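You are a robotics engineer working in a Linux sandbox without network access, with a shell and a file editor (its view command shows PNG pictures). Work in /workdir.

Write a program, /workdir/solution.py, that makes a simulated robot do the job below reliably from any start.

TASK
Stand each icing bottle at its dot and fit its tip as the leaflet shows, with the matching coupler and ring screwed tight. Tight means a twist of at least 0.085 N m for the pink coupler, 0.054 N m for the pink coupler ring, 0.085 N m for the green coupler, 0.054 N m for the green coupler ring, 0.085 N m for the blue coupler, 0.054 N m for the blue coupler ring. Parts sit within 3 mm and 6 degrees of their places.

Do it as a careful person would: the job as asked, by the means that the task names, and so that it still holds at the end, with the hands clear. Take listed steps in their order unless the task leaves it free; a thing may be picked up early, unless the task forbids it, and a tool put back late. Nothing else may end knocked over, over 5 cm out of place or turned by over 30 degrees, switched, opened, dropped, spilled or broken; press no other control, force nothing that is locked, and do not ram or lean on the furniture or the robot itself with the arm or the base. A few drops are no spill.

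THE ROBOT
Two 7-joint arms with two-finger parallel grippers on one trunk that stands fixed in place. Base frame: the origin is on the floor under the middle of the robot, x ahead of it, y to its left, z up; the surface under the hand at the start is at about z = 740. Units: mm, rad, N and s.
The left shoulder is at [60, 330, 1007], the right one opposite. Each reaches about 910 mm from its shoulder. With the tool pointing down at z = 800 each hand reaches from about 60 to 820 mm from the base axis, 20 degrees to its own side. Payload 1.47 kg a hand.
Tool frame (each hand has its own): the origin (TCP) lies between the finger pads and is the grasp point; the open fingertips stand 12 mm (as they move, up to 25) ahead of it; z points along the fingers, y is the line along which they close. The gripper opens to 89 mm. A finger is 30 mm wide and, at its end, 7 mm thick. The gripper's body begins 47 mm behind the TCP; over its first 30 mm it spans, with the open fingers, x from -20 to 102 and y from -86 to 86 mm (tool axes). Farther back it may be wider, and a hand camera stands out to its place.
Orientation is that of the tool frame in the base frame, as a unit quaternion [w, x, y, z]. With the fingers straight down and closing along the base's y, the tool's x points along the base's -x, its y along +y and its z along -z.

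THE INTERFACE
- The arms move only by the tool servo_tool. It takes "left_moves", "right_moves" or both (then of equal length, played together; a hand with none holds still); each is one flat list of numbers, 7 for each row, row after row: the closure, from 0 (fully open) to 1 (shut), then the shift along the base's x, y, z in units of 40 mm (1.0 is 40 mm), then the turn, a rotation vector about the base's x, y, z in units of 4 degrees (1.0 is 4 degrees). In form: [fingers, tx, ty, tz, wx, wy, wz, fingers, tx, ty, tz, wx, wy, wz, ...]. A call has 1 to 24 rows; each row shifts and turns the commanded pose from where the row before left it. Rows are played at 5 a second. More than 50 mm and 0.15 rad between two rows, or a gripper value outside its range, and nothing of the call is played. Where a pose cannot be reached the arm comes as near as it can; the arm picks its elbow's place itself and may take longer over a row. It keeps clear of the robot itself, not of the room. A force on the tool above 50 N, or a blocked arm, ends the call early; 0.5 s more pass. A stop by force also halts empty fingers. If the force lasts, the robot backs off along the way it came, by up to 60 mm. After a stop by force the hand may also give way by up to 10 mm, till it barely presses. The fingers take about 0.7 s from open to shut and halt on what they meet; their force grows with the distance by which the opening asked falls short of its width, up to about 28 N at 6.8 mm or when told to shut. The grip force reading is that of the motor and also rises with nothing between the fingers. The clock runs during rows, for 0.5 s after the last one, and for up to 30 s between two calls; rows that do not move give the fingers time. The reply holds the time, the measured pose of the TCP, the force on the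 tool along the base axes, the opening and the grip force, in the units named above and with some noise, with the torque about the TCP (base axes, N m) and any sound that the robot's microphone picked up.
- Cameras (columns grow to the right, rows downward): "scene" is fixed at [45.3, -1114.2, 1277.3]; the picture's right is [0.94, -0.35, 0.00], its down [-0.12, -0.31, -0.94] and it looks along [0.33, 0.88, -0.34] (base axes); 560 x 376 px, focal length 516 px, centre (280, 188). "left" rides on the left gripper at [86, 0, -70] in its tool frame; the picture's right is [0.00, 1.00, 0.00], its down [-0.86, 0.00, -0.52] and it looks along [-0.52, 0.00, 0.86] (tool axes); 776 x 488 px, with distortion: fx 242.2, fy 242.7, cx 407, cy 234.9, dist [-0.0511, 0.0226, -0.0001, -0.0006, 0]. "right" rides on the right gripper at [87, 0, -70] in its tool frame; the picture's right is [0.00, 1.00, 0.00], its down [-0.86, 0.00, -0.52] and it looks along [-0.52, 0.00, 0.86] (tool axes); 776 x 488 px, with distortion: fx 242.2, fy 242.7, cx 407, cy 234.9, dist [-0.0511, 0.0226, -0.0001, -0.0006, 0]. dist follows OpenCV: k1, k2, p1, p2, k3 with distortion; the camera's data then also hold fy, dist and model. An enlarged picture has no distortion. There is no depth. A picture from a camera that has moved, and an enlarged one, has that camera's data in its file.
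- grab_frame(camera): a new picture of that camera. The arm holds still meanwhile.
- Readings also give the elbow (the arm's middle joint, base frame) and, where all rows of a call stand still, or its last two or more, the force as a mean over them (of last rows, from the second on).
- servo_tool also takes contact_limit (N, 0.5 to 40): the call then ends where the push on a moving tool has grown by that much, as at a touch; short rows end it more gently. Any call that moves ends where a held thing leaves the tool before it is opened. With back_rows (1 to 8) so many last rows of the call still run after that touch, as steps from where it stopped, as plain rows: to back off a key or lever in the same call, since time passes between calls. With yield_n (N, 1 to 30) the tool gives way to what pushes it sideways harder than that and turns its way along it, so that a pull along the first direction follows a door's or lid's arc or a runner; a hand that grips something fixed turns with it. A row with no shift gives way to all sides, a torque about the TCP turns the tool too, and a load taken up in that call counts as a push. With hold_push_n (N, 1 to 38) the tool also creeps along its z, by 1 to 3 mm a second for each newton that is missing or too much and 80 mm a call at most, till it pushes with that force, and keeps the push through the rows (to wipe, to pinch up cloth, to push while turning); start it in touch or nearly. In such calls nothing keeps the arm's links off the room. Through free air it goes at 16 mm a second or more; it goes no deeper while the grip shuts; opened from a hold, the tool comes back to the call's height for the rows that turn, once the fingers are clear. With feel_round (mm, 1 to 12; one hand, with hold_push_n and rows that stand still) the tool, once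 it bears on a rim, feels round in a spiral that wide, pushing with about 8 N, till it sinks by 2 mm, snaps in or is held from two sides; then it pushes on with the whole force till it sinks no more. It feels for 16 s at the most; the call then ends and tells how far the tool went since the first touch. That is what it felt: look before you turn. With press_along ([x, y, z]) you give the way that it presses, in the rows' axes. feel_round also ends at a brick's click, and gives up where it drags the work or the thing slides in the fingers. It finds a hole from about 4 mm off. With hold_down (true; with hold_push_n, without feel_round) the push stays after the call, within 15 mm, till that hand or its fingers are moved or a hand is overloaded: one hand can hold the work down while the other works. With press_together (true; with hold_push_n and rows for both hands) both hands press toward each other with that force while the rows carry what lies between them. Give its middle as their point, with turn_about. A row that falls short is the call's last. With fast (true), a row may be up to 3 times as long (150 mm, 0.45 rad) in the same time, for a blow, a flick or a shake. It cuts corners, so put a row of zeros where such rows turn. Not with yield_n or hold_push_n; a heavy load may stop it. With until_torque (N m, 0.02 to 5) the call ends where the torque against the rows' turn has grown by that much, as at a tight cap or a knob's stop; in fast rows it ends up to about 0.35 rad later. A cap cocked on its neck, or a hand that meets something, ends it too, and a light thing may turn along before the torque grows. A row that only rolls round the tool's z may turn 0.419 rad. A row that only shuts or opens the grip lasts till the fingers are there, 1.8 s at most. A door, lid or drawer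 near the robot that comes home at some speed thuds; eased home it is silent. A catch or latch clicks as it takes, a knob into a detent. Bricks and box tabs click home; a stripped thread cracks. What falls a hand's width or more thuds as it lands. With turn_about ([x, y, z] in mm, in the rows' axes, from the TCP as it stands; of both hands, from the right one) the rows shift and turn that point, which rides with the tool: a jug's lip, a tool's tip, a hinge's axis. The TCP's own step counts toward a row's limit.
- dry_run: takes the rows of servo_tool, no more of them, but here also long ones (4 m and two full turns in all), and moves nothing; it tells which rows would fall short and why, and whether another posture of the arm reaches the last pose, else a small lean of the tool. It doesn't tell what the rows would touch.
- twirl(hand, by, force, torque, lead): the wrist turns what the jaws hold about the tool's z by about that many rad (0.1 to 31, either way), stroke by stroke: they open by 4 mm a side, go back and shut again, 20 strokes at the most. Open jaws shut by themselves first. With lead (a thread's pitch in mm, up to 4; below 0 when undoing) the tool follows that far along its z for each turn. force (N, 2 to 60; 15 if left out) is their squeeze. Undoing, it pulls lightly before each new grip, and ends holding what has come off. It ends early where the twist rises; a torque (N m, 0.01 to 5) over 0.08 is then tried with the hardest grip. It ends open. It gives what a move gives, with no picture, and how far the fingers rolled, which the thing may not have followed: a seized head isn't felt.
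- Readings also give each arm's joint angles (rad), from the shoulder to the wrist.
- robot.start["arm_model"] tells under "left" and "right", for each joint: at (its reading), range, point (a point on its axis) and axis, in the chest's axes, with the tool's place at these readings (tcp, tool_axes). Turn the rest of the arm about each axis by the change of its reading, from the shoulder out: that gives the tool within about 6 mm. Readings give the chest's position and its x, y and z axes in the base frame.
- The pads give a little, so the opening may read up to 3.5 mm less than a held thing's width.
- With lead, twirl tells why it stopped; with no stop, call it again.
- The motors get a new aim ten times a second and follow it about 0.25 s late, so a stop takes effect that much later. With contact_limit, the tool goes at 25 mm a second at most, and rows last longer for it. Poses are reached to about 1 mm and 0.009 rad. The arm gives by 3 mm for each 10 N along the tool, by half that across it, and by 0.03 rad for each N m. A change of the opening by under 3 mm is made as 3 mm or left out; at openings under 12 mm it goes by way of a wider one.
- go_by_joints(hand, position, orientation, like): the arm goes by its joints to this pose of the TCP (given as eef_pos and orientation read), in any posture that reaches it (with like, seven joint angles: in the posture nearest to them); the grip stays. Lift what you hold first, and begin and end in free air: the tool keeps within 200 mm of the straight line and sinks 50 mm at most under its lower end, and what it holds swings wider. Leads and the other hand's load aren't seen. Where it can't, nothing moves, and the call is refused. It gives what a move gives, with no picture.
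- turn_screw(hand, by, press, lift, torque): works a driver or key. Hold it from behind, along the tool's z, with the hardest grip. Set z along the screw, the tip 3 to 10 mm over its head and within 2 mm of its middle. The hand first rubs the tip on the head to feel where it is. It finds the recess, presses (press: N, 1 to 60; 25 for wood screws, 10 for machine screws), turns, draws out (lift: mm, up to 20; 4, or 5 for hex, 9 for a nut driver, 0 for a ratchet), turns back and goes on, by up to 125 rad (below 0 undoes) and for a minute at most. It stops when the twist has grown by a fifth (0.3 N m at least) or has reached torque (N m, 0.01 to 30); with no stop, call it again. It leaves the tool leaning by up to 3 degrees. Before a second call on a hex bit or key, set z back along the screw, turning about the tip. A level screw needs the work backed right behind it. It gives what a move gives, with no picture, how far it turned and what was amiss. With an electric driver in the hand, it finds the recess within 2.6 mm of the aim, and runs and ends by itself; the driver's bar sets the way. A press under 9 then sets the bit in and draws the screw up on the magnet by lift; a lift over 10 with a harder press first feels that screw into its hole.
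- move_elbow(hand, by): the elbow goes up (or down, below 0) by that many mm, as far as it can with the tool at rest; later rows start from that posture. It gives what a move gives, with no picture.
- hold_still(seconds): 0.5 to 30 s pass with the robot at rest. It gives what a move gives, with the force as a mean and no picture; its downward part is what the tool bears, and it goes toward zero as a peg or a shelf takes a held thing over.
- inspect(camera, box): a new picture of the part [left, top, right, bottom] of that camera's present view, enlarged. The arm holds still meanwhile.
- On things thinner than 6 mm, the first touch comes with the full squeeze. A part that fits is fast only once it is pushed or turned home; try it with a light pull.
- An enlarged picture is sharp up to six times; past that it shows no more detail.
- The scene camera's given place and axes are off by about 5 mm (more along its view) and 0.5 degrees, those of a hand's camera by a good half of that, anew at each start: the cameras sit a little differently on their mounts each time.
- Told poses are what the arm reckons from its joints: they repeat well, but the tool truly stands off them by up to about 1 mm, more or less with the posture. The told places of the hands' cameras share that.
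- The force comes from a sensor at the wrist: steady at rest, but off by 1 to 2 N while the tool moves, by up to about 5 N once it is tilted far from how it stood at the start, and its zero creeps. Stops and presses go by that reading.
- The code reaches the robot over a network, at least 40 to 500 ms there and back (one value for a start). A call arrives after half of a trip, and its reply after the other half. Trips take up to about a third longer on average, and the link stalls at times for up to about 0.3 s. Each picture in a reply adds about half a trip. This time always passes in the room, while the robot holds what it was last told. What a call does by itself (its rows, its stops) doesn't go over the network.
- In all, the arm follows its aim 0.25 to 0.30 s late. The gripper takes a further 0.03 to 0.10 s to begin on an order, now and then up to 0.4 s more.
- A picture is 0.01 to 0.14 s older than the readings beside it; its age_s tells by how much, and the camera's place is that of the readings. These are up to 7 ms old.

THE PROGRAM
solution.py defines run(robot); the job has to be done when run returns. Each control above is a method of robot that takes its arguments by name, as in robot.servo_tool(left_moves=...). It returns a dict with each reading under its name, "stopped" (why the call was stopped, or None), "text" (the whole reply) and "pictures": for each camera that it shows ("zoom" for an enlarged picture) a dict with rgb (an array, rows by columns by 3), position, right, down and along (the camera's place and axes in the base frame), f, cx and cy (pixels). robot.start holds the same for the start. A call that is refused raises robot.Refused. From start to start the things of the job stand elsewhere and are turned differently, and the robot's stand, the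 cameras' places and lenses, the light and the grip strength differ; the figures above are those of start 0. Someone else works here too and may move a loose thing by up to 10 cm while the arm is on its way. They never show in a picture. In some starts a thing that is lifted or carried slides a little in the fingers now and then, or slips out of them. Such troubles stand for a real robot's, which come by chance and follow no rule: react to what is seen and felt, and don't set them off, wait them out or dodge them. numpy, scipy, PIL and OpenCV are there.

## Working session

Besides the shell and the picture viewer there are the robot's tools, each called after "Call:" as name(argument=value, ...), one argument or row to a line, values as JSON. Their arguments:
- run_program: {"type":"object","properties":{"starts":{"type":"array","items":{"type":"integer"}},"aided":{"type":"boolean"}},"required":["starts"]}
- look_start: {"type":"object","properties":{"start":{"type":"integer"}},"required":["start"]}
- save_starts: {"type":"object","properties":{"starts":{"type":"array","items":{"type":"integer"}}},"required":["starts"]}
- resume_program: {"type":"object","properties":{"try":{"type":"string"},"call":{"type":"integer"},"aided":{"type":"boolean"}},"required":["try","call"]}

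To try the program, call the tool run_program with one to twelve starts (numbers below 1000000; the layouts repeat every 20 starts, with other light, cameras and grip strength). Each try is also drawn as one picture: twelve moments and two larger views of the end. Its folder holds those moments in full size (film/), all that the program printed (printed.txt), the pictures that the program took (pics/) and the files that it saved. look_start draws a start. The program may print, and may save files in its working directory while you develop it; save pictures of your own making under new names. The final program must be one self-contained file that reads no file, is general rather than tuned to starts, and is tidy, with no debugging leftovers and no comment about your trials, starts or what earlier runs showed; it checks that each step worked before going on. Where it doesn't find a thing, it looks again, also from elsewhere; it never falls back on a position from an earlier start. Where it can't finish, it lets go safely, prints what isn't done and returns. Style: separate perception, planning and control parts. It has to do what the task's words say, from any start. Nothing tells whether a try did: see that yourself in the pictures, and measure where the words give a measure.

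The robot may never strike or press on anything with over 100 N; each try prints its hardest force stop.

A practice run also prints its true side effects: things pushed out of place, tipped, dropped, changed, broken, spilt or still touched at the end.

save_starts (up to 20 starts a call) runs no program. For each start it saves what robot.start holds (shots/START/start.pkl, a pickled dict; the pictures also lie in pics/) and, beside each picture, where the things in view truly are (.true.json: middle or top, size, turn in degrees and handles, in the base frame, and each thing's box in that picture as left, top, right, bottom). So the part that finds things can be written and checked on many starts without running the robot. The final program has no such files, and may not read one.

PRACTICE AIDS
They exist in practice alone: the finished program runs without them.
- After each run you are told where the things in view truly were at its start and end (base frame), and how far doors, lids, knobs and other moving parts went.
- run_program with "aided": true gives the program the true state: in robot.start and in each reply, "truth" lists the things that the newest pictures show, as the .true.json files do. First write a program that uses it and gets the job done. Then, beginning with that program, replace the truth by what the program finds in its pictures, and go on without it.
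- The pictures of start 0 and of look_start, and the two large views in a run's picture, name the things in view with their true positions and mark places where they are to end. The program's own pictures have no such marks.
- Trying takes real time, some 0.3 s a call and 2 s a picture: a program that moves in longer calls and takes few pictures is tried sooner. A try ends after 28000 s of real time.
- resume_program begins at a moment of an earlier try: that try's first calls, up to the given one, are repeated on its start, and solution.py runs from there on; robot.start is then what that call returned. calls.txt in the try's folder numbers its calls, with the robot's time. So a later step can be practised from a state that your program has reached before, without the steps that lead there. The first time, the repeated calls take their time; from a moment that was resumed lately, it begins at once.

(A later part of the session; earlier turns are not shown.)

```bash
cd /workdir; cat src/32_fit.py src/34_search.py src/36_scene.py
```

```text
@dataclass
class Match:
    """A body laid over pictures, with the shares of its edges and of its paint that they bear out."""
    pose: Pose
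    edges: float = 0.0
    paint: float = 0.0
    seen: float = 0.0

    @property
    def score(self):
        return self.edges + self.paint


def edge_probes(view, body, pose, others):
    """The body's visible edge points with their normals and lengths in the picture."""
    middles, spans = body.edges(pose.inward(view.pose.origin))
    middles, spans = pose.outward(middles), spans @ pose.axes.T
    shown = view.shows(middles, [(body, pose), *others])
    middles, spans = middles[shown], spans[shown]
    along = view.project(middles + spans / 2) - view.project(middles - spans / 2)
    lengths = np.linalg.norm(along, axis=1) + 1e-9
    return middles, along[:, ::-1] * [1, -1] / lengths[:, None], lengths


def edge_strength(tensors, normals):
    x, y = normals[..., 0], normals[..., 1]
    return tensors[..., 0] * x * x + 2 * tensors[..., 1] * x * y + tensors[..., 2] * y * y


def blur_for(pixels):
    return 0.8 * 2 ** int(np.clip(round(math.log2(pixels / 0.8)), 0, 3))


def best_shift(views, body, pose, shifts, coarseness, others):
    """Try the body at each shift from the pose and return the best match."""
    edges, paint, length, area, seen = np.zeros(len(shifts)), np.zeros(len(shifts)), 1e-9, 1e-9, 0.0
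    for view in views:
        points, paints = body.faces(pose.inward(view.pose.origin), pose.axes[2])
        points = pose.outward(points)
        shown = view.shows(points, [(body, pose), *others])
        if shown.mean() < 0.15:
            continue
        scale = view.pixels_per_mm(pose.origin)
        for name in set(paints[shown]):
            paint += scale * view.sample(view.paint(name), points[shown & (paints == name)] + shifts[:, None]).sum(1)
        area += scale * shown.sum()
        seen += shown.mean()
        points, normals, lengths = edge_probes(view, body, pose, others)
        if len(points):
            tensors = view.sample(view.contrast(blur_for(coarseness * scale)), points + shifts[:, None])
            edges += edge_strength(tensors, normals) @ lengths
            length += lengths.sum()
    best = int(np.argmax(edges / length + paint / area))
    return Match(pose.shifted(shifts[best]), edges[best] / length, paint[best] / area, seen)


def sweep(views, body, poses, axes, reach, others=()):
    """The best match among the poses, each shifted by up to `reach` along the given axes."""
    step = max(reach) / (6 if np.count_nonzero(reach) > 1 else 14)
    spans = [np.arange(-round(r / step), round(r / step) + 1) * step for r in reach]
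    shifts = np.array(list(itertools.product(*spans))) @ axes.T
    return max((best_shift(views, body, pose, shifts, 0.6 * step, others) for pose in poses), key=lambda m: m.score)


def edge_gaps(view, points, normals, reach):
    """How far (pixels, along the normals) the nearest clear edges lie from the points, and their strength."""
    blur = blur_for(reach / 4)
    steps = np.linspace(-reach - 2 * blur, reach + 2 * blur, 33)
    pixels = view.project(points)[:, None] + normals[:, None] * steps[:, None]
    tensors = cv2.remap(view.contrast(blur), pixels.astype(np.float32), None, cv2.INTER_CUBIC)
    strength = edge_strength(tensors, normals[:, None])
    before, here, after = strength[:, :-2], strength[:, 1:-1], strength[:, 2:]
    peaks = np.where((here > before) & (here >= after), here, 0) * np.exp(-(steps[1:-1] / (reach + blur)) ** 2)
    best = (np.arange(len(points)), np.argmax(peaks, axis=1))
    between = (after - before)[best] / np.maximum(2 * (2 * here - before - after)[best], 1e-6)
    return steps[1:-1][best[1]] + np.clip(between, -0.5, 0.5) * (steps[1] - steps[0]), peaks[best]


def refine(views, body, pose, frame, spread, others=(), reach=2.0):
    """Pull the body's edges onto those of the pictures.

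    The body moves along and about the axes of `frame`; `spread` says for each of these six
    motions how far it may be expected to go.
    """
    spread, motion, start = np.array(spread, float), np.zeros(6), pose
    for window in reach * np.array([1, 0.8, 0.6, 0.4, 0.3, 0.2]):
        normal, pull = np.eye(6), -motion
        for view in views:
            points, normals, lengths = edge_probes(view, body, pose, others)
            if len(points) < 5:
                continue
            scale = view.pixels_per_mm(pose.origin)
            tolerance = max(window * scale, 1.2)
            gaps, strength = edge_gaps(view, points, normals, tolerance)
            ways = np.concatenate([np.broadcast_to(frame.axes.T[:, None], (3, len(points), 3)),
                                   np.cross(frame.axes.T[:, None], points - frame.origin)])
            slopes = np.sum((view.project(points + ways * 1e-3) - view.project(points)) * normals, -1).T * 1e3 * spread
            weights = strength / (1 + (2 * gaps / tolerance) ** 2) * lengths / (6 * scale * (0.3 + 0.1 * scale) ** 2)
            normal += slopes.T @ (slopes * weights[:, None])
            pull = pull + slopes.T @ (gaps * weights)
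        motion = motion + np.linalg.solve(normal, pull)
        pose = frame @ Pose(motion[:3] * spread[:3], rotation(motion[3:] * spread[3:])) @ frame.inverse() @ start
    return best_shift(views, body, pose, np.zeros((1, 3)), 0.3, others)


TABLE_LOW, TABLE_HIGH = (130.0, -780.0), (1030.0, 780.0)


def paint_shares(views, paint, grid):
    """For each point of the grid, the share of the views of it that show the paint there."""
    total, weight = 0, 0.05
    for view in views:
        rays = view.pose.origin - grid
        steepness = np.maximum(rays[..., 2] / np.linalg.norm(rays, axis=2), 0) ** 2
        total = total + steepness * view.sample(view.paint(paint), grid)
        weight = weight + steepness * view.sample(view.clear(), grid)
    return total / weight


def peaks_of(response, floor):
    cells = np.argwhere((response == cv2.dilate(response, np.ones((9, 9)))) & (response > floor))
    return sorted(map(tuple, cells), key=lambda cell: -response[cell])


def sightings(views, paint, heights, size, centre, radius):
    """The places near `centre`, best first, where the views show a patch of this paint and size."""
    low, high = np.maximum(centre[:2] - radius - 40, TABLE_LOW), np.minimum(centre[:2] + radius + 40, TABLE_HIGH)
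    if np.any(high - low < 30):
        return []
    grids = [level_grid(low, high, 3.0, TABLE + height) for height in heights]
    share = np.mean([paint_shares(views, paint, grid) for grid in grids], axis=0)
    core, around = (cv2.GaussianBlur(share, (0, 0), size / 3.0 * k) for k in (0.7, 2.0))
    places = [grids[0][cell][:2] for cell in peaks_of(core - 0.8 * around, 0.01)]
    return [place for place in places if flat_distance(place, centre) < radius]


def find_stand(views):
    """The stand's body and pose, from three dots of different colours in a row; None if it is not seen."""
    dots = {colour: sightings(views, colour, [StandBody.TOP], 7, np.zeros(2), 1000)[:6] for colour in COLOURS}
    found = []
    for colours in itertools.permutations(COLOURS):
        for first, middle, last in itertools.product(*(dots[colour] for colour in colours)):
            in_row = flat_distance(first + last, 2 * middle) < 14
            if in_row and abs(flat_distance(first, last) - 2 * StandBody.PITCH) < 10:
                body = StandBody(colours)
                row = Pose.upright([*(first + middle + last) / 3, TABLE], bearing(last - first))
                pose = row @ Pose([0, -StandBody.DOT_Y, 0])
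                match = refine(views, body, pose, pose, [4, 4, 0, 0, 0, 0.04], reach=4)
                if match.edges > 0.35 and match.paint > 0.6:
                    found.append((match.score, body, match.pose))
    return max(found, key=lambda entry: entry[0])[1:] if found else None


def match_resting(views, part, place, others, fallen):
    """The best match for a part that stands near `place`, or, if it may have `fallen`, lies there."""
    families = [[part.resting(place, yaw) for yaw in part.solid.spins(15)]]
    for lean in part.solid.lying if fallen else ():
        yaws = np.radians(np.arange(0, 360, 15)) if lean < 3 else [0.0]
        families.append([part.resting(place, yaw, lean) for yaw in yaws])
    reach = 8 + part.solid.height / 8
    views = sorted((view for view in views if view.shows(place[None] + UP * 10, ())[0]),
                   key=lambda view: np.linalg.norm(view.pose.origin - place))[:4]
    matches = []
    for poses in families:
        rough = sweep(views, part.solid, poses, np.eye(3), (reach, reach, 0), others)
        matches.append(settle_match(views, part, rough.pose, others, reach / 5))
    return max(matches, key=lambda match: match.score)


def settle_match(views, part, pose, others, reach):
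    """Refine the pose of a part that rests on a level surface."""
    turns = part.solid.period > 0 or 0.5 < pose.lean < 2.6
    pivot = Pose(pose.outward(UP * part.solid.height / 2))
    return refine(views, part.solid, pose, pivot, [4, 4, 0, 0, 0, 0.15 * turns], others, reach)


def spun(part, pose):
    """The pose, and for a tip with teeth also those that differ from it only by their position."""
    return [pose] if part.solid.square else [pose @ Pose.upright((0, 0, 0), spin) for spin in part.solid.spins(10)]


def match_near(view, part, pose, others, reach):
    """The match for a resting part that is expected within `reach` of the pose."""
    rough = sweep([view], part.solid, spun(part, pose), np.eye(3), (reach, reach, 0), others)
    return settle_match([view], part, rough.pose, others, max(reach / 5, 1.2))


def match_any_way_up(view, part, place, others):
    """The match, in a close view, for a part that may have fallen. A ring's ends differ only in their bore."""
    pose = match_resting([view], part, place, others, fallen=True).pose
    over = pose @ Pose(UP * part.solid.height, rotation([math.pi, 0, 0]))
    return max((match_near(view, part, pose, others, 3) for pose in ((pose, over) if part.step == "ring" else (pose,))),
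               key=lambda match: match.edges)


def level_frame(view, origin):
    """A frame with z up and y along the line on which the fingers close."""
    return Pose.upright(origin, bearing(view.hand.axes[:, 1]) - math.pi / 2)


def match_gripped(view, part, pose, others):
    """The match for a resting part on which the fingers have closed, bringing it to their middle."""
    across = view.hand.axes[:, 1]
    frame = level_frame(view, pose.outward(UP * part.grip))
    pose = pose.shifted(across * ((view.hand.origin - frame.origin) @ across))
    rough = sweep([view], part.solid, spun(part, pose), frame.axes, (5, 0, 0), others)
    turns = part.solid.period > 0 or 0.5 < pose.lean < 2.6
    return refine([view], part.solid, rough.pose, frame, [3, 0.1, 0, 0, 0, 0.1 * turns], others, 1.2)


def match_held(view, part, pose, others):
    """The match for a part that may have slid up or down, or swung, between the fingers."""
    pinch = level_frame(view, view.hand.outward([0, 0, fingertip_reach(part.kind.width) - 8]))
    stayed = refine([view], part.solid, pose, pinch, [0.2, 0.1, 0.2, 0, 0.005, 0], others, 1.2)
    slides = (0, 0, max(10, part.solid.height / 5))
    rough = sweep([view], part.solid, [pose], pinch.axes, slides, others)
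    slid = refine([view], part.solid, rough.pose, pinch, [0.2, 0.1, 3, 0, 0.02, 0], others, 1.5)
    match = slid if slid.edges > stayed.edges + 0.1 else stayed
    if match.edges < 0.42:
        swings = [pinch @ Pose(axes=rotation([0, 0.05 * k, 0])) @ pinch.inverse() @ pose for k in range(-6, 7)]
        rough = sweep([view], part.solid, swings, pinch.axes, slides, others)
        swung = refine([view], part.solid, rough.pose, pinch, [0.5, 0.1, 3, 0, 0.05, 0], others, 1.5)
        match = swung if swung.edges > match.edges + 0.1 else match
    return match


def match_seated(view, part, seat, others):
    """The match for a part on its place in the stand, which may stand higher than its seat."""
    frame = level_frame(view, seat.origin)
    rough = sweep([view], part.solid, spun(part, seat.shifted(UP * 4)), frame.axes, (0, 3, 8), others)
    return refine([view], part.solid, rough.pose, frame, [0.3, 1, 3, 0, 0, 0.1 * bool(part.solid.period)], others, 1.5)


def convincing(part, match):
    """Bare metal mirrors what is round it, so good edges count even without the paint."""
    beyond_doubt = match.edges > (0.38 if part.paint == "steel" else 0.5)
    return match.seen > 0.3 and match.edges > 0.3 and (match.paint > 0.3 or beyond_doubt)


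def find_part(views, part, scene, centre, radius, fallen=False, ruled_out=()):
    """What looks like the loose part within `radius` of `centre`, as matches with the best first."""
    others = scene.things(without=part)
    heights = {"bottle": (15, 40), "coupler": (8, 20), "ring": (8,), "tip": (5, 15)}[part.step]
    places = sightings(views, part.paint, (1,) if part.paint == "steel" else heights, part.solid.radius, centre, radius)
    places = [place for place in places
              if not scene.taken(place, part) and all(flat_distance(place, other) > 25 for other in ruled_out)]
    matches = [match_resting(views, part, scene.surface_at(place), others, fallen)
               for place in places[:6 if part.paint == "steel" else 3]]
    matches = [match for match in matches if convincing(part, match)
               and not scene.taken(match.pose.outward(UP * part.solid.height / 2), part)]
    return sorted(matches, key=lambda match: -match.score)


@dataclass(frozen=True)
class Berth:
    """The place in the stand on which a part is set down."""
    point: np.ndarray   # for the middle of its foot
    yaw: float          # of a square opening, otherwise None
    lead_in: float      # how far above the point its foot first has to fit round or into something


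class Scene:
    """What is known of the table, the stand and the parts."""
    CELL = 10.0

    def __init__(self):
        self.parts = [Part(step, colour) for step in LEAFLET_STEPS for colour in COLOURS]
        self.stand = self.stand_pose = None
        self.offsets = {}   # by colour, how far a stack was seen to stand off the middle of its pocket
        self.fixtures = np.zeros((0, 3))
        self.bare = np.zeros((0, 3))
        self.wall = None   # its y; it stands to the left

    def placed(self, without=None):
        """The parts whose places are known."""
        return [part for part in self.parts if part is not without and part.pose is not None and not part.lost]

    def things(self, without=None):
        """The bodies whose places are known, with their poses."""
        return [(part.solid, part.pose) for part in self.placed(without)] + [(self.stand, self.stand_pose)]

    def below(self, part):
        """The parts that have to be in place before this one, from the bottle up."""
        return [other for other in self.parts[:self.parts.index(part)] if other.colour == part.colour]

    def stack_tops(self):
        """Of each stack the topmost part, and the next one if that has got lost and may be there."""
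        tops = []
        for colour in COLOURS:
            stack = [part for part in self.parts if part.colour == colour]
            count = sum(part.mounted for part in stack)
            tops += stack[:count][-1:] + [part for part in stack[count:count + 1] if part.lost]
        return tops

    def seat(self, part):
        """The pose that the part is to end in."""
        foot = self.stand.pocket(part.colour) + self.offsets.get(part.colour, 0)
        return self.stand_pose @ Pose(foot + UP * part.kind.seat)

    def centre_stack(self, colour, point):
        """Take it that the axis of this stack runs through the point."""
        self.offsets[colour] = (self.stand_pose.inward(point) - self.stand.pocket(colour)) * [1, 1, 0]

    def berth(self, part):
        kind = part.kind
        return Berth(self.seat(part).origin + UP * (kind.entry - kind.seat),
                     self.stand_pose.yaw if part.solid.square else None, kind.approach - kind.entry)

    def move_stand(self, pose):
        for part in self.parts:
            if part.mounted:
                part.pose = pose @ self.stand_pose.inverse() @ part.pose
        self.stand_pose, self.offsets = pose, {}

    def on_stand(self, place, margin=0.0):
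        return np.all(np.abs(self.stand_pose.inward([*place[:2], TABLE])[:2]) < StandBody.HALF + margin)

    def surface_at(self, place):
        return np.array([place[0], place[1], TABLE + (StandBody.TOP if self.on_stand(place) else 0)])

    def room_at(self, places, obstacles):
        """How far each place is from the nearest obstacle; nothing off the bare table."""
        room, astray = (cKDTree(points[:, :2]).query(places[:, :2])[0] for points in (obstacles, self.bare))
        return room * (astray < self.CELL)

    def taken(self, place, by):
        """Whether another part or one of the stand's dots is known to be at the place."""
        dot = self.stand_pose.outward([self.stand.places[by.colour], StandBody.DOT_Y, 0])
        return flat_distance(place, dot) < 6 or any(
            flat_distance(place, part.middle) < part.solid.radius + 4 for part in self.placed(without=by))

    def match_stand(self, views, pivot):
        return refine(views, self.stand, self.stand_pose, pivot, [2, 2, 0, 0, 0, 0.02], self.things()[:-1], 3)

    def follow_stand(self, views):
        """Find the stand in the views, where it was or elsewhere; returns whether it is seen."""
        match = self.match_stand(views, self.stand_pose)
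        if match.edges > 0.35 and match.paint > 0.5:
            return True
        found = find_stand(views)
        if found:
            self.move_stand(found[1])
        return bool(found)

    def review(self, view):
        """Follow the stand and the loose parts in this view, in case someone has moved them."""
        if flat_distance(self.stand_pose.origin, view.hand.origin) < 350:
            self.follow_stand([view])
        for part in self.placed():
            if part.mounted or flat_distance(part.middle, view.hand.origin) > 250:
                continue
            match = match_near(view, part, part.pose, self.things(without=part), 5)
            if match.seen > 0.45 and not convincing(part, match):
                matches = find_part([view], part, self, part.middle, 130)
                part.pose = matches[0].pose if matches else part.pose

    def map_table(self, views):
        """Find the bare table, and take whatever else stands on it or behind it as a fixture."""
        grid = level_grid(TABLE_LOW, TABLE_HIGH, self.CELL, TABLE)
        wood = np.max([view.sample(view.paint("wood"), grid) for view in views], axis=0) > 0.5
        wood = cv2.morphologyEx(wood.astype(np.uint8), cv2.MORPH_OPEN, np.ones((3, 3)))
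        _, labels, stats, _ = cv2.connectedComponentsWithStats(wood, connectivity=4)
        table = (labels == 1 + np.argmax(stats[1:, cv2.CC_STAT_AREA])).astype(np.uint8)
        for body, pose in self.things():
            cells = (pose.outward(body.skin)[:, 1::-1] - TABLE_LOW[::-1]) / self.CELL
            footprint = cv2.fillConvexPoly(np.zeros_like(table), cv2.convexHull(np.round(cells).astype(np.int32)), 1)
            table |= cv2.dilate(footprint, np.ones((3, 3)))
        table = cv2.morphologyEx(table, cv2.MORPH_CLOSE, np.ones((5, 5)))
        self.bare = grid[cv2.erode(table, np.ones((11, 11)), borderValue=0) > 0]
        front = TABLE_LOW[0] + self.CELL * np.argmax(table.sum(1) > 0.5 * table.sum(1).max())
        self.wall = TABLE_HIGH[1] - self.CELL * np.argmax(table.sum(0)[::-1] > 0.4 * table.sum(0).max())
        # Things such as the leaflet lean back from their foot. Small patches only lie hidden behind a bottle.
        blocked = (table == 0) & (grid[..., 0] > front + 60) & (grid[..., 1] < self.wall)
        blocked = cv2.morphologyEx(blocked.astype(np.uint8), cv2.MORPH_OPEN, np.ones((7, 7))) > 0
        depth = cv2.distanceTransform(1 - table, cv2.DIST_L2, 5) * self.CELL
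        leaning = blocked & (depth < 200)
        slope = grid[leaning] + UP * np.minimum(2 * depth[leaning], 270)[:, None]
        wall = [[x, self.wall, z] for x in np.arange(0, 1000, 20) for z in TABLE + np.arange(0, 500, 20)]
        self.fixtures = np.concatenate([slope, wall])
```

```bash
cd /workdir; cat src/50_control.py; cat dev/t32.py dev/story.sh dev/t35.py tools/dv.py
```

```text
# ======================================================================================
# Control: one arm with its gripper and its camera
# ======================================================================================

class Arm:
    def __init__(self, robot, side):
        self.robot, self.side, self.reading = robot, side, robot.start
        self.linkage = Linkage(robot.start["arm_model"][side], robot.start["chest position"])
        self.reach = Reach(self.linkage.points[0])
        self.camera = Camera(robot.start["pictures"][side], self.pose)
        self.opening = self.width   # asked of the fingers
        self.hold = None            # the pose of the held part in the tool frame
        self.taken_at = None        # the stance in which it was taken
        self._adopt_pose()

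    def _read(self, name):
        return self.reading[f"{self.side}_{name}"]

    @property
    def pose(self):
        w, x, y, z = self._read("orientation")
        return Pose(self._read("eef_pos"), Rotation.from_quat([x, y, z, w]).as_matrix())

    @property
    def width(self):
        return self._read("width")

    @property
    def weight(self):
        return -self._read("wrist_force")[2]

    @property
    def loaded(self):
        return self.opening == 0 and self.width > 6

    @property
    def upright(self):
        return abs(self.stance.tilt) < 0.15

    def _adopt_pose(self):
        """Take the measured pose as the one that further rows start from."""
        self._aim = pose = self.pose
        rolled = self.reach.outward(pose.origin) + self._read("joint angles")[6] * (1 if self.side == "left" else -1)
        heading = rolled + wrapped(bearing(pose.axes[:, 1]) + math.pi / 2 - rolled)
        forward = pose.axes[:, 2] @ [math.cos(heading), math.sin(heading), 0]
        self.stance = Stance(pose.origin, heading, math.atan2(forward, -pose.axes[2, 2]))

    def _rows(self, stances, turn_limit):
        """The rows that lead through the stances, and the pose in which they end."""
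        closure, rows, aim = float(np.clip(1 - self.opening / FULL_OPENING, 0, 1)), [], self._aim
        for stance in stances:
            turn = rotation_vector(stance.pose.axes @ aim.axes.T)
            turn *= turn_limit / max(np.linalg.norm(turn), turn_limit)
            rows += [closure, *map(float, (stance.point - aim.origin) / 40), *map(float, np.degrees(turn) / 4)]
            aim = Pose(stance.point, rotation(turn) @ aim.axes)
        return {f"{self.side}_moves": rows}, aim

    def _command(self, control, **arguments):
        try:
            self.reading = getattr(self.robot, control)(**arguments)
        except self.robot.Refused as refusal:
            raise Trouble(f"{control} was refused: {refusal}") from refusal

    def _play(self, stances, **options):
        """Play one row for each stance; returns why the robot stopped early, or None."""
        for first in range(0, len(stances), 24):
            batch = stances[first:first + 24]
            rows, aim = self._rows(batch, 0.145)
            self._command("servo_tool", **rows, **options)
            self.stance, self._aim = batch[-1], aim
            if self.reading["stopped"] or np.linalg.norm(self.pose.origin - self.stance.point) > 8:
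                self._adopt_pose()
                return self.reading["stopped"] or "the arm fell short"
        return None

    def steps(self, goals, shift, turn):
        legs = zip([self.stance, *goals], goals)
        return [stance for start, goal in legs for stance in start.steps_to(goal, shift, turn)]

    def can_follow(self, goals):
        rows, _ = self._rows(self.steps(goals, 300, 1.5)[:24], math.pi)
        try:
            return "every row is in reach" in self.robot.dry_run(**rows)["text"]
        except self.robot.Refused:
            return False

    def follow(self, goals):
        """Move through the stances in straight lines, pausing at each."""
        stances, last = [], self.stance
        for goal in goals:
            if np.linalg.norm(goal.point - last.point) > 0.01 or (goal.heading, goal.tilt) != (last.heading, last.tilt):
                stances += last.steps_to(goal, 36, 0.13) + [goal]
            last = goal
        stopped = self._play(stances + [last]) if stances else None
        if stopped:
            raise Trouble(stopped)

    def settle(self, stance, spot=(0, 0, 0)):
        """Go to the stance and take out the remaining error at a spot of the tool frame."""
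        self.follow([stance])
        for _ in range(3):
            error = stance.pose.outward(spot) - self.pose.outward(spot)
            if np.abs(error).max() < 0.4:
                break
            self.follow([self.stance.shifted(0.7 * error)])

    def lower(self, depth, force, step):
        """Sink by `depth` in steps of this size; returns whether a touch of that force ended it."""
        goal = self.stance.shifted(-UP * depth)
        stopped = self._play(self.stance.steps_to(goal, step, 1) + [goal], contact_limit=force)
        if stopped and "changed by as much as was asked" not in stopped:
            raise Trouble(stopped)
        return bool(stopped)

    def wipe(self, goal, force):
        """Move to the goal while pressing down with this force."""
        self._play(self.stance.steps_to(goal, 5, 1), hold_push_n=force)
        self._adopt_pose()

    def set_opening(self, opening):
        if abs(opening - self.opening) > 0.5:
            self.opening = opening
            self._play([self.stance])

    def regrip(self):
        """Let shutting fingers come to rest; returns whether they have met anything."""
        self._play([self.stance] * 4)
        return self.loaded

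    def holds(self, part):
        """Whether the fingers are closed across the part's middle."""
        return self.loaded and abs(self.width - part.kind.width) < 4

    def twirl(self, angle, pitch, torque):
        """Screw what is between the fingers; returns whether the torque was met."""
        self._command("twirl", hand=self.side, by=angle, force=15, torque=torque, lead=math.copysign(pitch, angle))
        self.opening = self.width
        self._adopt_pose()
        return "rose to the torque" in (self.reading["stopped"] or "")

    def elbow_sway(self, goals):
        return self.linkage.sway(np.array(self._read("joint angles")), self.steps(goals, 50, 0.2))

    def tuck_elbow(self, goals, room):
        """With the hand at rest, swing the elbow in until it will keep within `room` on the way to the goals."""
        stances, postures = self.steps(goals, 50, 0.2), [np.array(self._read("joint angles"))]
        sways = [self.linkage.sway(postures[0], stances)]
        while sways[-1] > room and len(postures) < 15:
            postures.append(self.linkage.tucked(postures[-1]))
            sways.append(self.linkage.sway(postures[-1], stances))
        if np.argmin(sways) > 0:
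            try:
                self._command("go_by_joints", hand=self.side, position=self._read("eef_pos"),
                              orientation=self._read("orientation"), like=postures[np.argmin(sways)].tolist())
            except Trouble:
                self._command("move_elbow", hand=self.side, by=150)
            self._adopt_pose()

    def look(self, points=None):
        """A view from the hand's camera, enlarged round the points if there are any."""
        if points is None:
            picture = self.robot.grab_frame(camera=self.side)["pictures"][self.side]
        else:
            box = self.camera.box_around(self.pose, points)
            picture = self.robot.inspect(camera=self.side, box=box)["pictures"]["zoom"]
        return View(picture, self.camera, self.pose.origin, self.width)
import sys,pickle,numpy as np
np.set_printoptions(suppress=True,precision=2,linewidth=200)
L=pickle.load(open(sys.argv[1]+'/log.pkl','rb')); a,b,side,name_=int(sys.argv[2]),int(sys.argv[3]),sys.argv[4],sys.argv[5]; n=0
for name,k,e in L['log']:
    if isinstance(e,str): continue
    n+=1
    if a<=n<=b and side+'_eef_pos' in e and name!='dry_run':
        T={t['name']:t for t in e.get('truth') or []}; t=T.get(name_)
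        rows=np.array(k.get(side+'_moves',[0]*7)).reshape(-1,7)
        print(n,name[:5],len(rows),rows[:,1:4].sum(0)*40,np.array(e[side+'_eef_pos']),e[side+'_wrist_force'],e[side+'_torque'],e[side+'_width'],t and (t['centre'],t['tilt'],t.get('turn')),(e['stopped'] or '')[:200])
#!/bin/bash
# condensed story of troubles in a run folder
for d in "$@"; do echo == $d; grep -E "PRINT|search|choose|advance|Trace" $d/detail.txt | awk '/PRINT/{f=1} f{print} /done=True/{f=0}' | awk '/choose/{c=$0;next} {if(c&&c!~/home=True/)print c; c=""; if($0!~/done=False/)print}' | sed -E "s/cpu.*//; s/ [0-9]+s\]/]/; s/ +/ /g; s/\.[0-9]//g; s/PRINT //; s/home=False //" | uniq -f1 | cut -c1-130; done
import sys; sys.path.insert(0,'/workdir/tools')
from dv import *
R=Run('runs/032_start562'); e=[e for e in R.episodes if e['pic']==23][-1]
sc,part=scene_of(R,e); last=np.array([783,218,787.])
for i in range(24,30):
    v=R.view(i); t=R.truth(i).get('green icing bottle'); print(i,v.hand.origin,t and (t['centre'],t['tilt'],t['yaw']))
    pl=sightings([v],'green',(15,40),22,last,300); print('  places',np.array(pl))
    for p in pl[:2]:
        m=match_resting([v],part,sc.surface_at(p),sc.things(without=part),True); print('   ',m.pose.origin,round(m.pose.lean,2),f'{m.edges:.2f} {m.paint:.2f} {m.seen:.2f}')
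    m=match_near(v,part,Pose.upright([792,211,740],math.radians(24)),sc.things(without=part),4); print('   true',m.pose.origin,f'{m.edges:.2f} {m.paint:.2f} {m.seen:.2f}')
import sys,pickle,glob,time,re
sys.path[:0]=['/workdir/tools','/workdir/dev']
from build import build
build(out='/workdir/dev/sol.py')
from sol import *
from mont import mont
np.set_printoptions(suppress=True,precision=2,linewidth=170)
def tool_pose(r,side):
    w,x,y,z=r[side+'_orientation']; return Pose(r[side+'_eef_pos'],Rotation.from_quat([x,y,z,w]).as_matrix())
def overlay(view,things,boxes=False,gain=1.3,others=()):
    im=np.ascontiguousarray(np.clip(view.rgb*gain,0,255).astype('u1'))
    for body,pose in things:
        p,n,l=edge_probes(view,body,pose,others)
        for q,nn,ll in zip(view.project(p),n,l):
            t=np.array([nn[1],-nn[0]])*ll*.25
            cv2.line(im,tuple(((q-t)*16).astype(int)),tuple(((q+t)*16).astype(int)),(255,255,0),1,cv2.LINE_AA,4)
    if boxes:
        c=view.clear(); im[cv2.morphologyEx(c,cv2.MORPH_GRADIENT,np.ones((2,2)))>0]=(0,255,255)
    return im
TN={'gold':'gold star tip','copper':'copper leaf tip','steel':'steel round tip'}
def tname(kind,colour):
    return {'bottle':f'{colour} icing bottle','coupler':f'{colour} coupler','ring':f'{colour} coupler ring','tip':TN[LEAFLET_TIPS[colour]]}[kind]
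SOL={(k,c):globals()[k+'_solid'](LEAFLET_TIPS[c] if k=='tip' else c) for k in LEAFLET_STEPS for c in COLOURS}
def tpose(t): return Pose.upright([*t['centre'][:2],t['foot_top_z'][0]],math.radians(t['yaw']))
def survey_logs(): return sorted(glob.glob('/workdir/runs/01[1-4]_start3*/log.pkl'),key=lambda f:f.split('start')[1])
def load_survey(f,cal=True):
    S,L=pickle.load(open(f,'rb')); T={}
    for t in S['truth']: T[t['name']]=t
    for e in L:
        for t in e['reply']['truth']: T[t['name']]=t
    cams={s:Camera(S['pictures'][s],tool_pose(S,s)) for s in ('left','right')}
    V={s:[View(e['pic'],cams[s],e['reply'][s+'_eef_pos'],88.9) for e in L if e['side']==s] for s in cams}
    import os; cf=f.replace('log.pkl','cal2.pkl')
    for s in cams: level_colours(cams[s],V[s])
    if cal:
        if os.path.exists(cf):
            for s,(o,a) in pickle.load(open(cf,'rb')).items(): cams[s].correction=Pose(o,a)
        else:
            for s in cams: assert calibrate(cams[s],V[s])
            pickle.dump({s:(c.correction.origin,c.correction.axes) for s,c in cams.items()},open(cf,'wb'))
    return S,cams,V,T
class Run:
    def __init__(s,d):
        import os
        s.d=d; L=pickle.load(open(d+'/log.pkl','rb')); s.__dict__.update(L); S=s.start
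        s.cam={h:Camera(S['pictures'][h],tool_pose(S,h)) for h in ('left','right')}
        for h,(c,cast) in s.cams.items(): s.cam[h].correction=Pose(*c); s.cam[h].cast=cast
        files=sorted((f for f in glob.glob(d+'/pics/*.png')),key=lambda f:int(os.path.basename(f).split('_')[0]))
        s.files=files; s.pics={}; last=S; n=0
        for name,k,e in s.log:
            if isinstance(e,str): continue
            n+=1
            if 'left_eef_pos' in e: last=e
            for c,p in e['pictures'].items(): s.pics[p['index']]=(k['camera'],p,last,n,e.get('truth'))
        s.files=files[len(files)-len(s.pics):]
        s.stand=StandBody(s.colours) if s.colours else None
    def recalibrate(s):
        for h,c in s.cam.items():
            c.correction=Pose(); calibrate(c,[s.view(i) for i in range(12) if s.pics[i][0]==h])
    def view(s,i):
        h,p,r,n,t=s.pics[i]; p=dict(p,rgb=cv2.imread(s.files[i])[...,::-1].copy())
        return View(p,s.cam[h],r[h+'_eef_pos'],r[h+'_width'])
    def truth(s,i): return {t['name']:t for t in s.pics[i][4] or []}
    def episode(s,e):
        part=Part(*e['part']); others=[(SOL[k] if k else s.stand,Pose(*p)) for k,p in e['others']]
        return s.view(e['pic']),part,Pose(*e['pose']),others
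def scene_of(R,e):
    sc=Scene(); sc.stand=R.stand
    for k,p in e['others']:
        if k is None: sc.stand_pose=Pose(*p)
        else: next(q for q in sc.parts if (q.step,q.colour)==k).pose=Pose(*p)
    return sc,next(q for q in sc.parts if (q.step,q.colour)==e['part'])
```

```bash
cd /workdir; for s in 563 572; do bash dev/story.sh runs/033_start$s | head -70; done; cat dev/rec.py; cat dev/drop2.py
```

```text
== runs/033_start563
[40] pink bottle: DEV DROP 5/4
[51] search pink bottle [541 63 787. ] lean 0 truth [[541, 63, 787], 0] 
[74] advance pink bottle done=True 
[115] blue bottle: DEV DROP 2/4
[127] search blue bottle [663 -36 787. ] lean 0 truth [[663, -38, 787], 0] 
[151] advance blue bottle done=True 
[192] green coupler: DEV DROP 1/3
[207] search green coupler [488. 165. 757] lean 0 truth [[488, 165, 757], 0] 
[236] advance green coupler done=True 
[252] blue coupler: DEV DROP 10/5
[265] search blue coupler [507 211 754. ] lean 121 truth [[507, 211, 754], 123] 
[270] choose blue coupler left [498 208 777] h14 t0 o54 true=True -> [383 16 777] h-44 t0 c10 
[284] search blue coupler [390 10 754. ] lean 121 truth [[390, 10, 754], 122] 
[290] choose blue coupler right [388 12 778] h136 t45 o54 true=True -> [372 28 769] h136 t-34 c34 
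[306] search blue coupler [378 32 757] lean 0 truth [[379, 31, 757], 0] 
[332] advance blue coupler done=True 
[345] gold tip: DEV DROP 12/3
[394] gold tip: it is not to be seen
[721] advance copper tip done=True 
[737] steel tip: DEV DROP 4/4
[752] search steel tip [ 492 -284. 757. ] lean 0 truth [[492, -285, 757], 0] 
[777] advance steel tip done=True 
[820] blue ring: DEV DROP 5/6
[835] search blue ring [ 462 -162 746] lean 0 truth [[462, -163, 746], 0] 
[872] advance blue ring done=True 
[880] Not done: gold tip, pink ring
== runs/033_start572
[40] pink bottle: DEV DROP 11/4
[50] search pink bottle [642 89. 762. ] lean 90 truth [[642, 89, 762], 90] 
[55] choose pink bottle left [643 87 779] h-57 t0 o62 true=True -> [411 -51 779] h-47 t0 c11 
[72] search pink bottle [410 -52 762. ] lean 90 truth [[410, -52, 762], 90] 
[78] choose pink bottle right [413 -55 780] h-47 t-30 o62 true=True -> [397 -38 792] h-47 t60 c19 
[95] search pink bottle [410. -52. 787.] lean 0 truth [[410, -52, 787], 0] 
[119] advance pink bottle done=True 
[134] green bottle: DEV DROP 12/4
[145] search green bottle [540 196 762. ] lean 90 truth [[540, 197, 762], 90] 
[150] choose green bottle left [538 197 779] h-35 t0 o62 true=True -> [408 -48 779] h-47 t0 c10 
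[164] search green bottle [409 -49 762. ] lean 90 truth [[410, -49, 762], 90] 
[170] choose green bottle right [406 -44 780] h133 t-30 o62 true=True -> [422 -62 792] h133 t60 c19 
[187] search green bottle [410 -48 787. ] lean 0 truth [[411, -49, 787], 0] 
[210] advance green bottle done=True 
[250] pink coupler: DEV DROP 3/3
[263] search pink coupler [562 268 757] lean 0 truth [[562, 269, 757], 0] 
[288] advance pink coupler done=True 
[304] green coupler: DEV DROP 5/3
[317] search green coupler [498 316 757] lean 0 truth [[499, 316, 757], 0] 
[343] advance green coupler done=True 
[409] copper tip: DEV DROP 1/2
[422] search copper tip [ 663 -187 757. ] lean 0 truth [[664, -187, 757], 0] 
[436] copper tip: stopped in row 7 (right hand): the held thing left the tool; the commanded pose is now the measured one
[449] search copper tip [ 673 -151 747] lean 101 truth [[673, -152, 748], 101] 
[454] choose copper tip right [ 667 -153 768. ] h11 t0 o36 true=True -> [404 -47 767] h-21 t0 c15 
[462] copper tip: it does not look right between the fingers
[474] choose copper tip right [ 667 -153. 768. ] h10 t0 o36 true=True -> [404 -47 767] h-21 t0 c15 
[482] copper tip: it does not look right between the fingers
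[494] choose copper tip right [ 667 -152 768. ] h9 t0 o36 true=True -> [404 -47 767] h-21 t0 c15 
[502] copper tip: it does not look right between the fingers
[514] choose copper tip right [ 667 -152 768. ] h8 t0 o36 true=True -> [404 -47 767] h-21 t0 c15 
[521] copper tip: it does not look right between the fingers
[533] choose copper tip right [ 667 -152 768. ] h8 t0 o36 true=True -> [404 -47 767] h-21 t0 c15 
[541] copper tip: it does not look right between the fingers
[553] choose copper tip right [ 668 -153. 768. ] h9 t0 o36 true=True -> [404 -47 767] h-21 t0 c15 
[559] copper tip: it does not look right between the fingers
[582] steel tip: DEV DROP 2/2
[595] search steel tip [ 626 -305 757. ] lean 0 truth [[627, -305, 757], 0] 
[617] advance steel tip done=True 
[633] pink ring: DEV DROP 6/3
[673] search pink ring [928 125 754] lean 90 truth [[500, -133, 754], 34] 
[673] pink ring: neither hand can take it
[711] blue ring: the fingers met something on the way down
[749] advance blue ring done=True 
[755] Not done: copper tip, pink ring, green ring
# ---- development recorder ----
import pickle as _pk, time as _tm, traceback as _tb, builtins as _bi
_LOG=[]; _EP=[]; _T={}; _ST=dict(n=0,t=0.0,pics=0); _DETAIL=open('detail.txt','w')
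_TN={'gold':'gold star tip','copper':'copper leaf tip','steel':'steel round tip'}
def _tname(p): return {'bottle':f'{p.colour} icing bottle','coupler':f'{p.colour} coupler','ring':f'{p.colour} coupler ring','tip':_TN.get(p.paint)}[p.step]
def _d(*a): _bi.print(f"[{_ST['n']} {_ST['t']:.0f}s]",*a,file=_DETAIL,flush=True)
def print(*a): _bi.print(f"[{_ST['n']}]",*[str(x)[:150] for x in a]); _d('PRINT',*a)
np.set_printoptions(suppress=True,precision=1,linewidth=200)
class _Rec:
    def __init__(s,robot):
        s._r=robot; s.start=robot.start; s.Refused=robot.Refused
        for t in robot.start.get('truth') or []: _T[t['name']]=t
    def __getattr__(s,name):
        def call(**k):
            try: r=getattr(s._r,name)(**k)
            except s.Refused as e:
                _LOG.append((name,k,str(e))); _d('REFUSED',name,e); raise
            _ST['n']+=1; _ST['t']=r.get('time',_ST['t'])
            for t in r.get('truth') or []: _T[t['name']]=dict(t,call=_ST['n'])
            e={a:b for a,b in r.items() if a!='pictures'}; e['pictures']={}
            for c,p in (r.get('pictures') or {}).items():
                p['index']=_ST['pics']; _ST['pics']+=1
                e['pictures'][c]={a:b for a,b in p.items() if a!='rgb'}
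            _LOG.append((name,k,e))
            if r.get('stopped') and 'as much as was asked' not in r['stopped'] and name!='twirl': _d('STOP',name,r['stopped'])
            if name=='dry_run' and 'every row is in reach' not in r['text']: _d('DRY',r['text'][:300].replace('\n',' '))
            if name=='twirl': h=k['hand']; _d('twirl',k['by'],r['fingers rolled'],r.get('strokes'),r['stopped'],r[h+'_eef_pos'],r[h+'_wrist_force'],r[h+'_torque'])
            if k.get('contact_limit') and r.get('stopped'):
                h='left' if 'left_moves' in k else 'right'; _d('touch',r[h+'_eef_pos'],r[h+'_wrist_force'])
            if name=='go_by_joints': h=k['hand']; _d('tuck',h,np.array(r[h+'_elbow']),np.round(r[h+'_joint angles'],1),np.round(k['like'],1))
            extra=[l for l in r['text'].split('\n') if 'sound' in l or 'heard' in l]
            if extra: _d('SOUND',extra)
            return r
        return call
_vi=View.__init__
def _vinit(s,picture,camera,tcp,width): _vi(s,picture,camera,tcp,width); s.index=picture.get('index'); s.width=width
View.__init__=_vinit
def _pp(p): return (p.origin,p.axes)
def _watch(name):
    f=globals()[name]
    def g(view,part,pose,others,*a):
        m=f(view,part,pose,others,*a); t=_T.get(_tname(part)); err=''
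        if t and t.get('call')==_ST['n']:
            mid=m.pose.outward(UP*part.solid.height/2); err=f"err {view.hand.axes.T@(mid-t['centre'])} tilt {t['tilt']}"
        else: t=None
        if view.focal[0]>250:
            _d(name,part.name,f'pic {view.index} e{m.edges:.2f} p{m.paint:.2f} s{m.seen:.2f} moved',view.hand.axes.T@(m.pose.origin-pose.origin),np.degrees(view.hand.axes.T@rotation_vector(m.pose.axes@pose.axes.T)),err)
        names={id(p.solid):(p.step,p.colour) for p in _ST['job'].scene.parts}
        _EP.append(dict(f=name,pic=view.index,width=view.width,side=_ST['job'].arm.side,part=(part.step,part.colour),pose=_pp(pose),others=[(names.get(id(b)),_pp(p)) for b,p in others],args=a,result=_pp(m.pose),score=(m.edges,m.paint,m.seen),truth=t,call=_ST['n']))
        return m
    globals()[name]=g
for _n in ('match_near','match_held','match_seated','match_gripped'): _watch(_n)
def _trace(name,show):
    f=getattr(Job,name)
    def g(s,*a,**k):
        _ST['job']=s; t0=_tm.process_time(); r=f(s,*a,**k); _d(name,show(s,r,*a),f'cpu {_tm.process_time()-t0:.1f}'); return r
    setattr(Job,name,g)
def _st(s): return f'{s.point} h{math.degrees(s.heading):.0f} t{math.degrees(s.tilt):.0f}'
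_trace('choose',lambda s,r,p:f'{p.name} {r.grasp.side} {_st(r.grasp.stance)} o{r.grasp.opening:.0f} true={r.grasp.true} -> {_st(r.setting)} home={bool(r.berth)} c{r.cost:.1f}')
_trace('check_stand',lambda s,r:' '.join(p.name for p in s.scene.stack_tops()))
_trace('survey',lambda s,r,a:f'wall {s.scene.wall} '+' '.join(f"{p.name}:"+('MISSING' if p.pose is None else (f"{flat_distance(p.middle,_T[_tname(p)]['centre']):.0f}" if _tname(p) in _T else 'ok')) for p in s.scene.parts))
_trace('search',lambda s,r,p:f"{p.name} {p.middle} lean {math.degrees(p.pose.lean):.0f} truth {[(_T.get(_tname(p)) or {}).get(k) for k in ('centre','tilt')]}")
_trace('advance',lambda s,r,p:f'{p.name} done={p.done}')
_run=run
def run(robot):
    try: _run(_Rec(robot))
    except Exception:
        _bi.print(_tb.format_exc()[-900:]); _d(_tb.format_exc())
    j=_ST.get('job'); _bi.print(f"calls {_ST['n']} time {_ST['t']:.0f}")
    cams={s:(_pp(a.camera.correction),a.camera.cast) for s,a in j.arms.items()}
    start={a:b for a,b in robot.start.items() if a!='pictures'}; start['pictures']={c:dict(p) for c,p in robot.start['pictures'].items()}
    _pk.dump(dict(start=start,log=_LOG,episodes=_EP,cams=cams,colours=list(j.scene.stand.places) if j.scene.stand else None),open('log.pkl','wb'))
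# ---- development drop hook: parts are let fall somewhere on their usual way ----
Job.ATTEMPTS=8
_tr=Job.travel; _DR={}
_PLAN=dict(bottle=2,coupler=2,tip=2,ring=2)
def _travel(s,goal,part=None):
    if 'rng' not in _DR:
        r=_DR['rng']=np.random.default_rng(int(abs(s.arms['left'].robot.start['left_eef_pos'][0]*1000+s.arms['right'].robot.start['right_eef_pos'][1]*77)))
        _DR['todo']={(st,COLOURS[i]) for st in LEAFLET_STEPS for i in r.permutation(3)[:_PLAN[st]]}
    r=_DR['rng']
    if part is not None and (part.step,part.colour) in _DR['todo']:
        _DR['todo'].remove((part.step,part.colour)); arm=s.arm
        way=s.planner.route(arm.side,arm.stance,goal,arm.width,part,arm.hold)
        if arm.elbow_sway(way)>s.planner.elbow_room(arm.side): return _tr(s,goal,part)
        st=arm.steps(way[:1],36,0.13); n=len(st); st=st+[st[-1]]+[x for a,b in zip(way,way[1:-1]) for x in a.steps_to(b,36,0.13)]
        k=int(r.integers(1,n+1) if r.uniform()<.35 else r.integers(n,max(len(st)-1,n+1))); st=st[:k+4][:24]; k=min(k,len(st)-1)
        rows,aim=arm._rows(st,0.145); a=rows[arm.side+'_moves']
        for i in range(k,len(st)): a[7*i]=1-(part.kind.width+6)/FULL_OPENING
        arm._command('servo_tool',**rows); arm._adopt_pose(); arm.opening=part.kind.width+6
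        arm._play([arm.stance]*3); arm.set_opening(0)
        raise Trouble(f'DEV DROP {k}/{n}')
    return _tr(s,goal,part)
Job.travel=_travel
```

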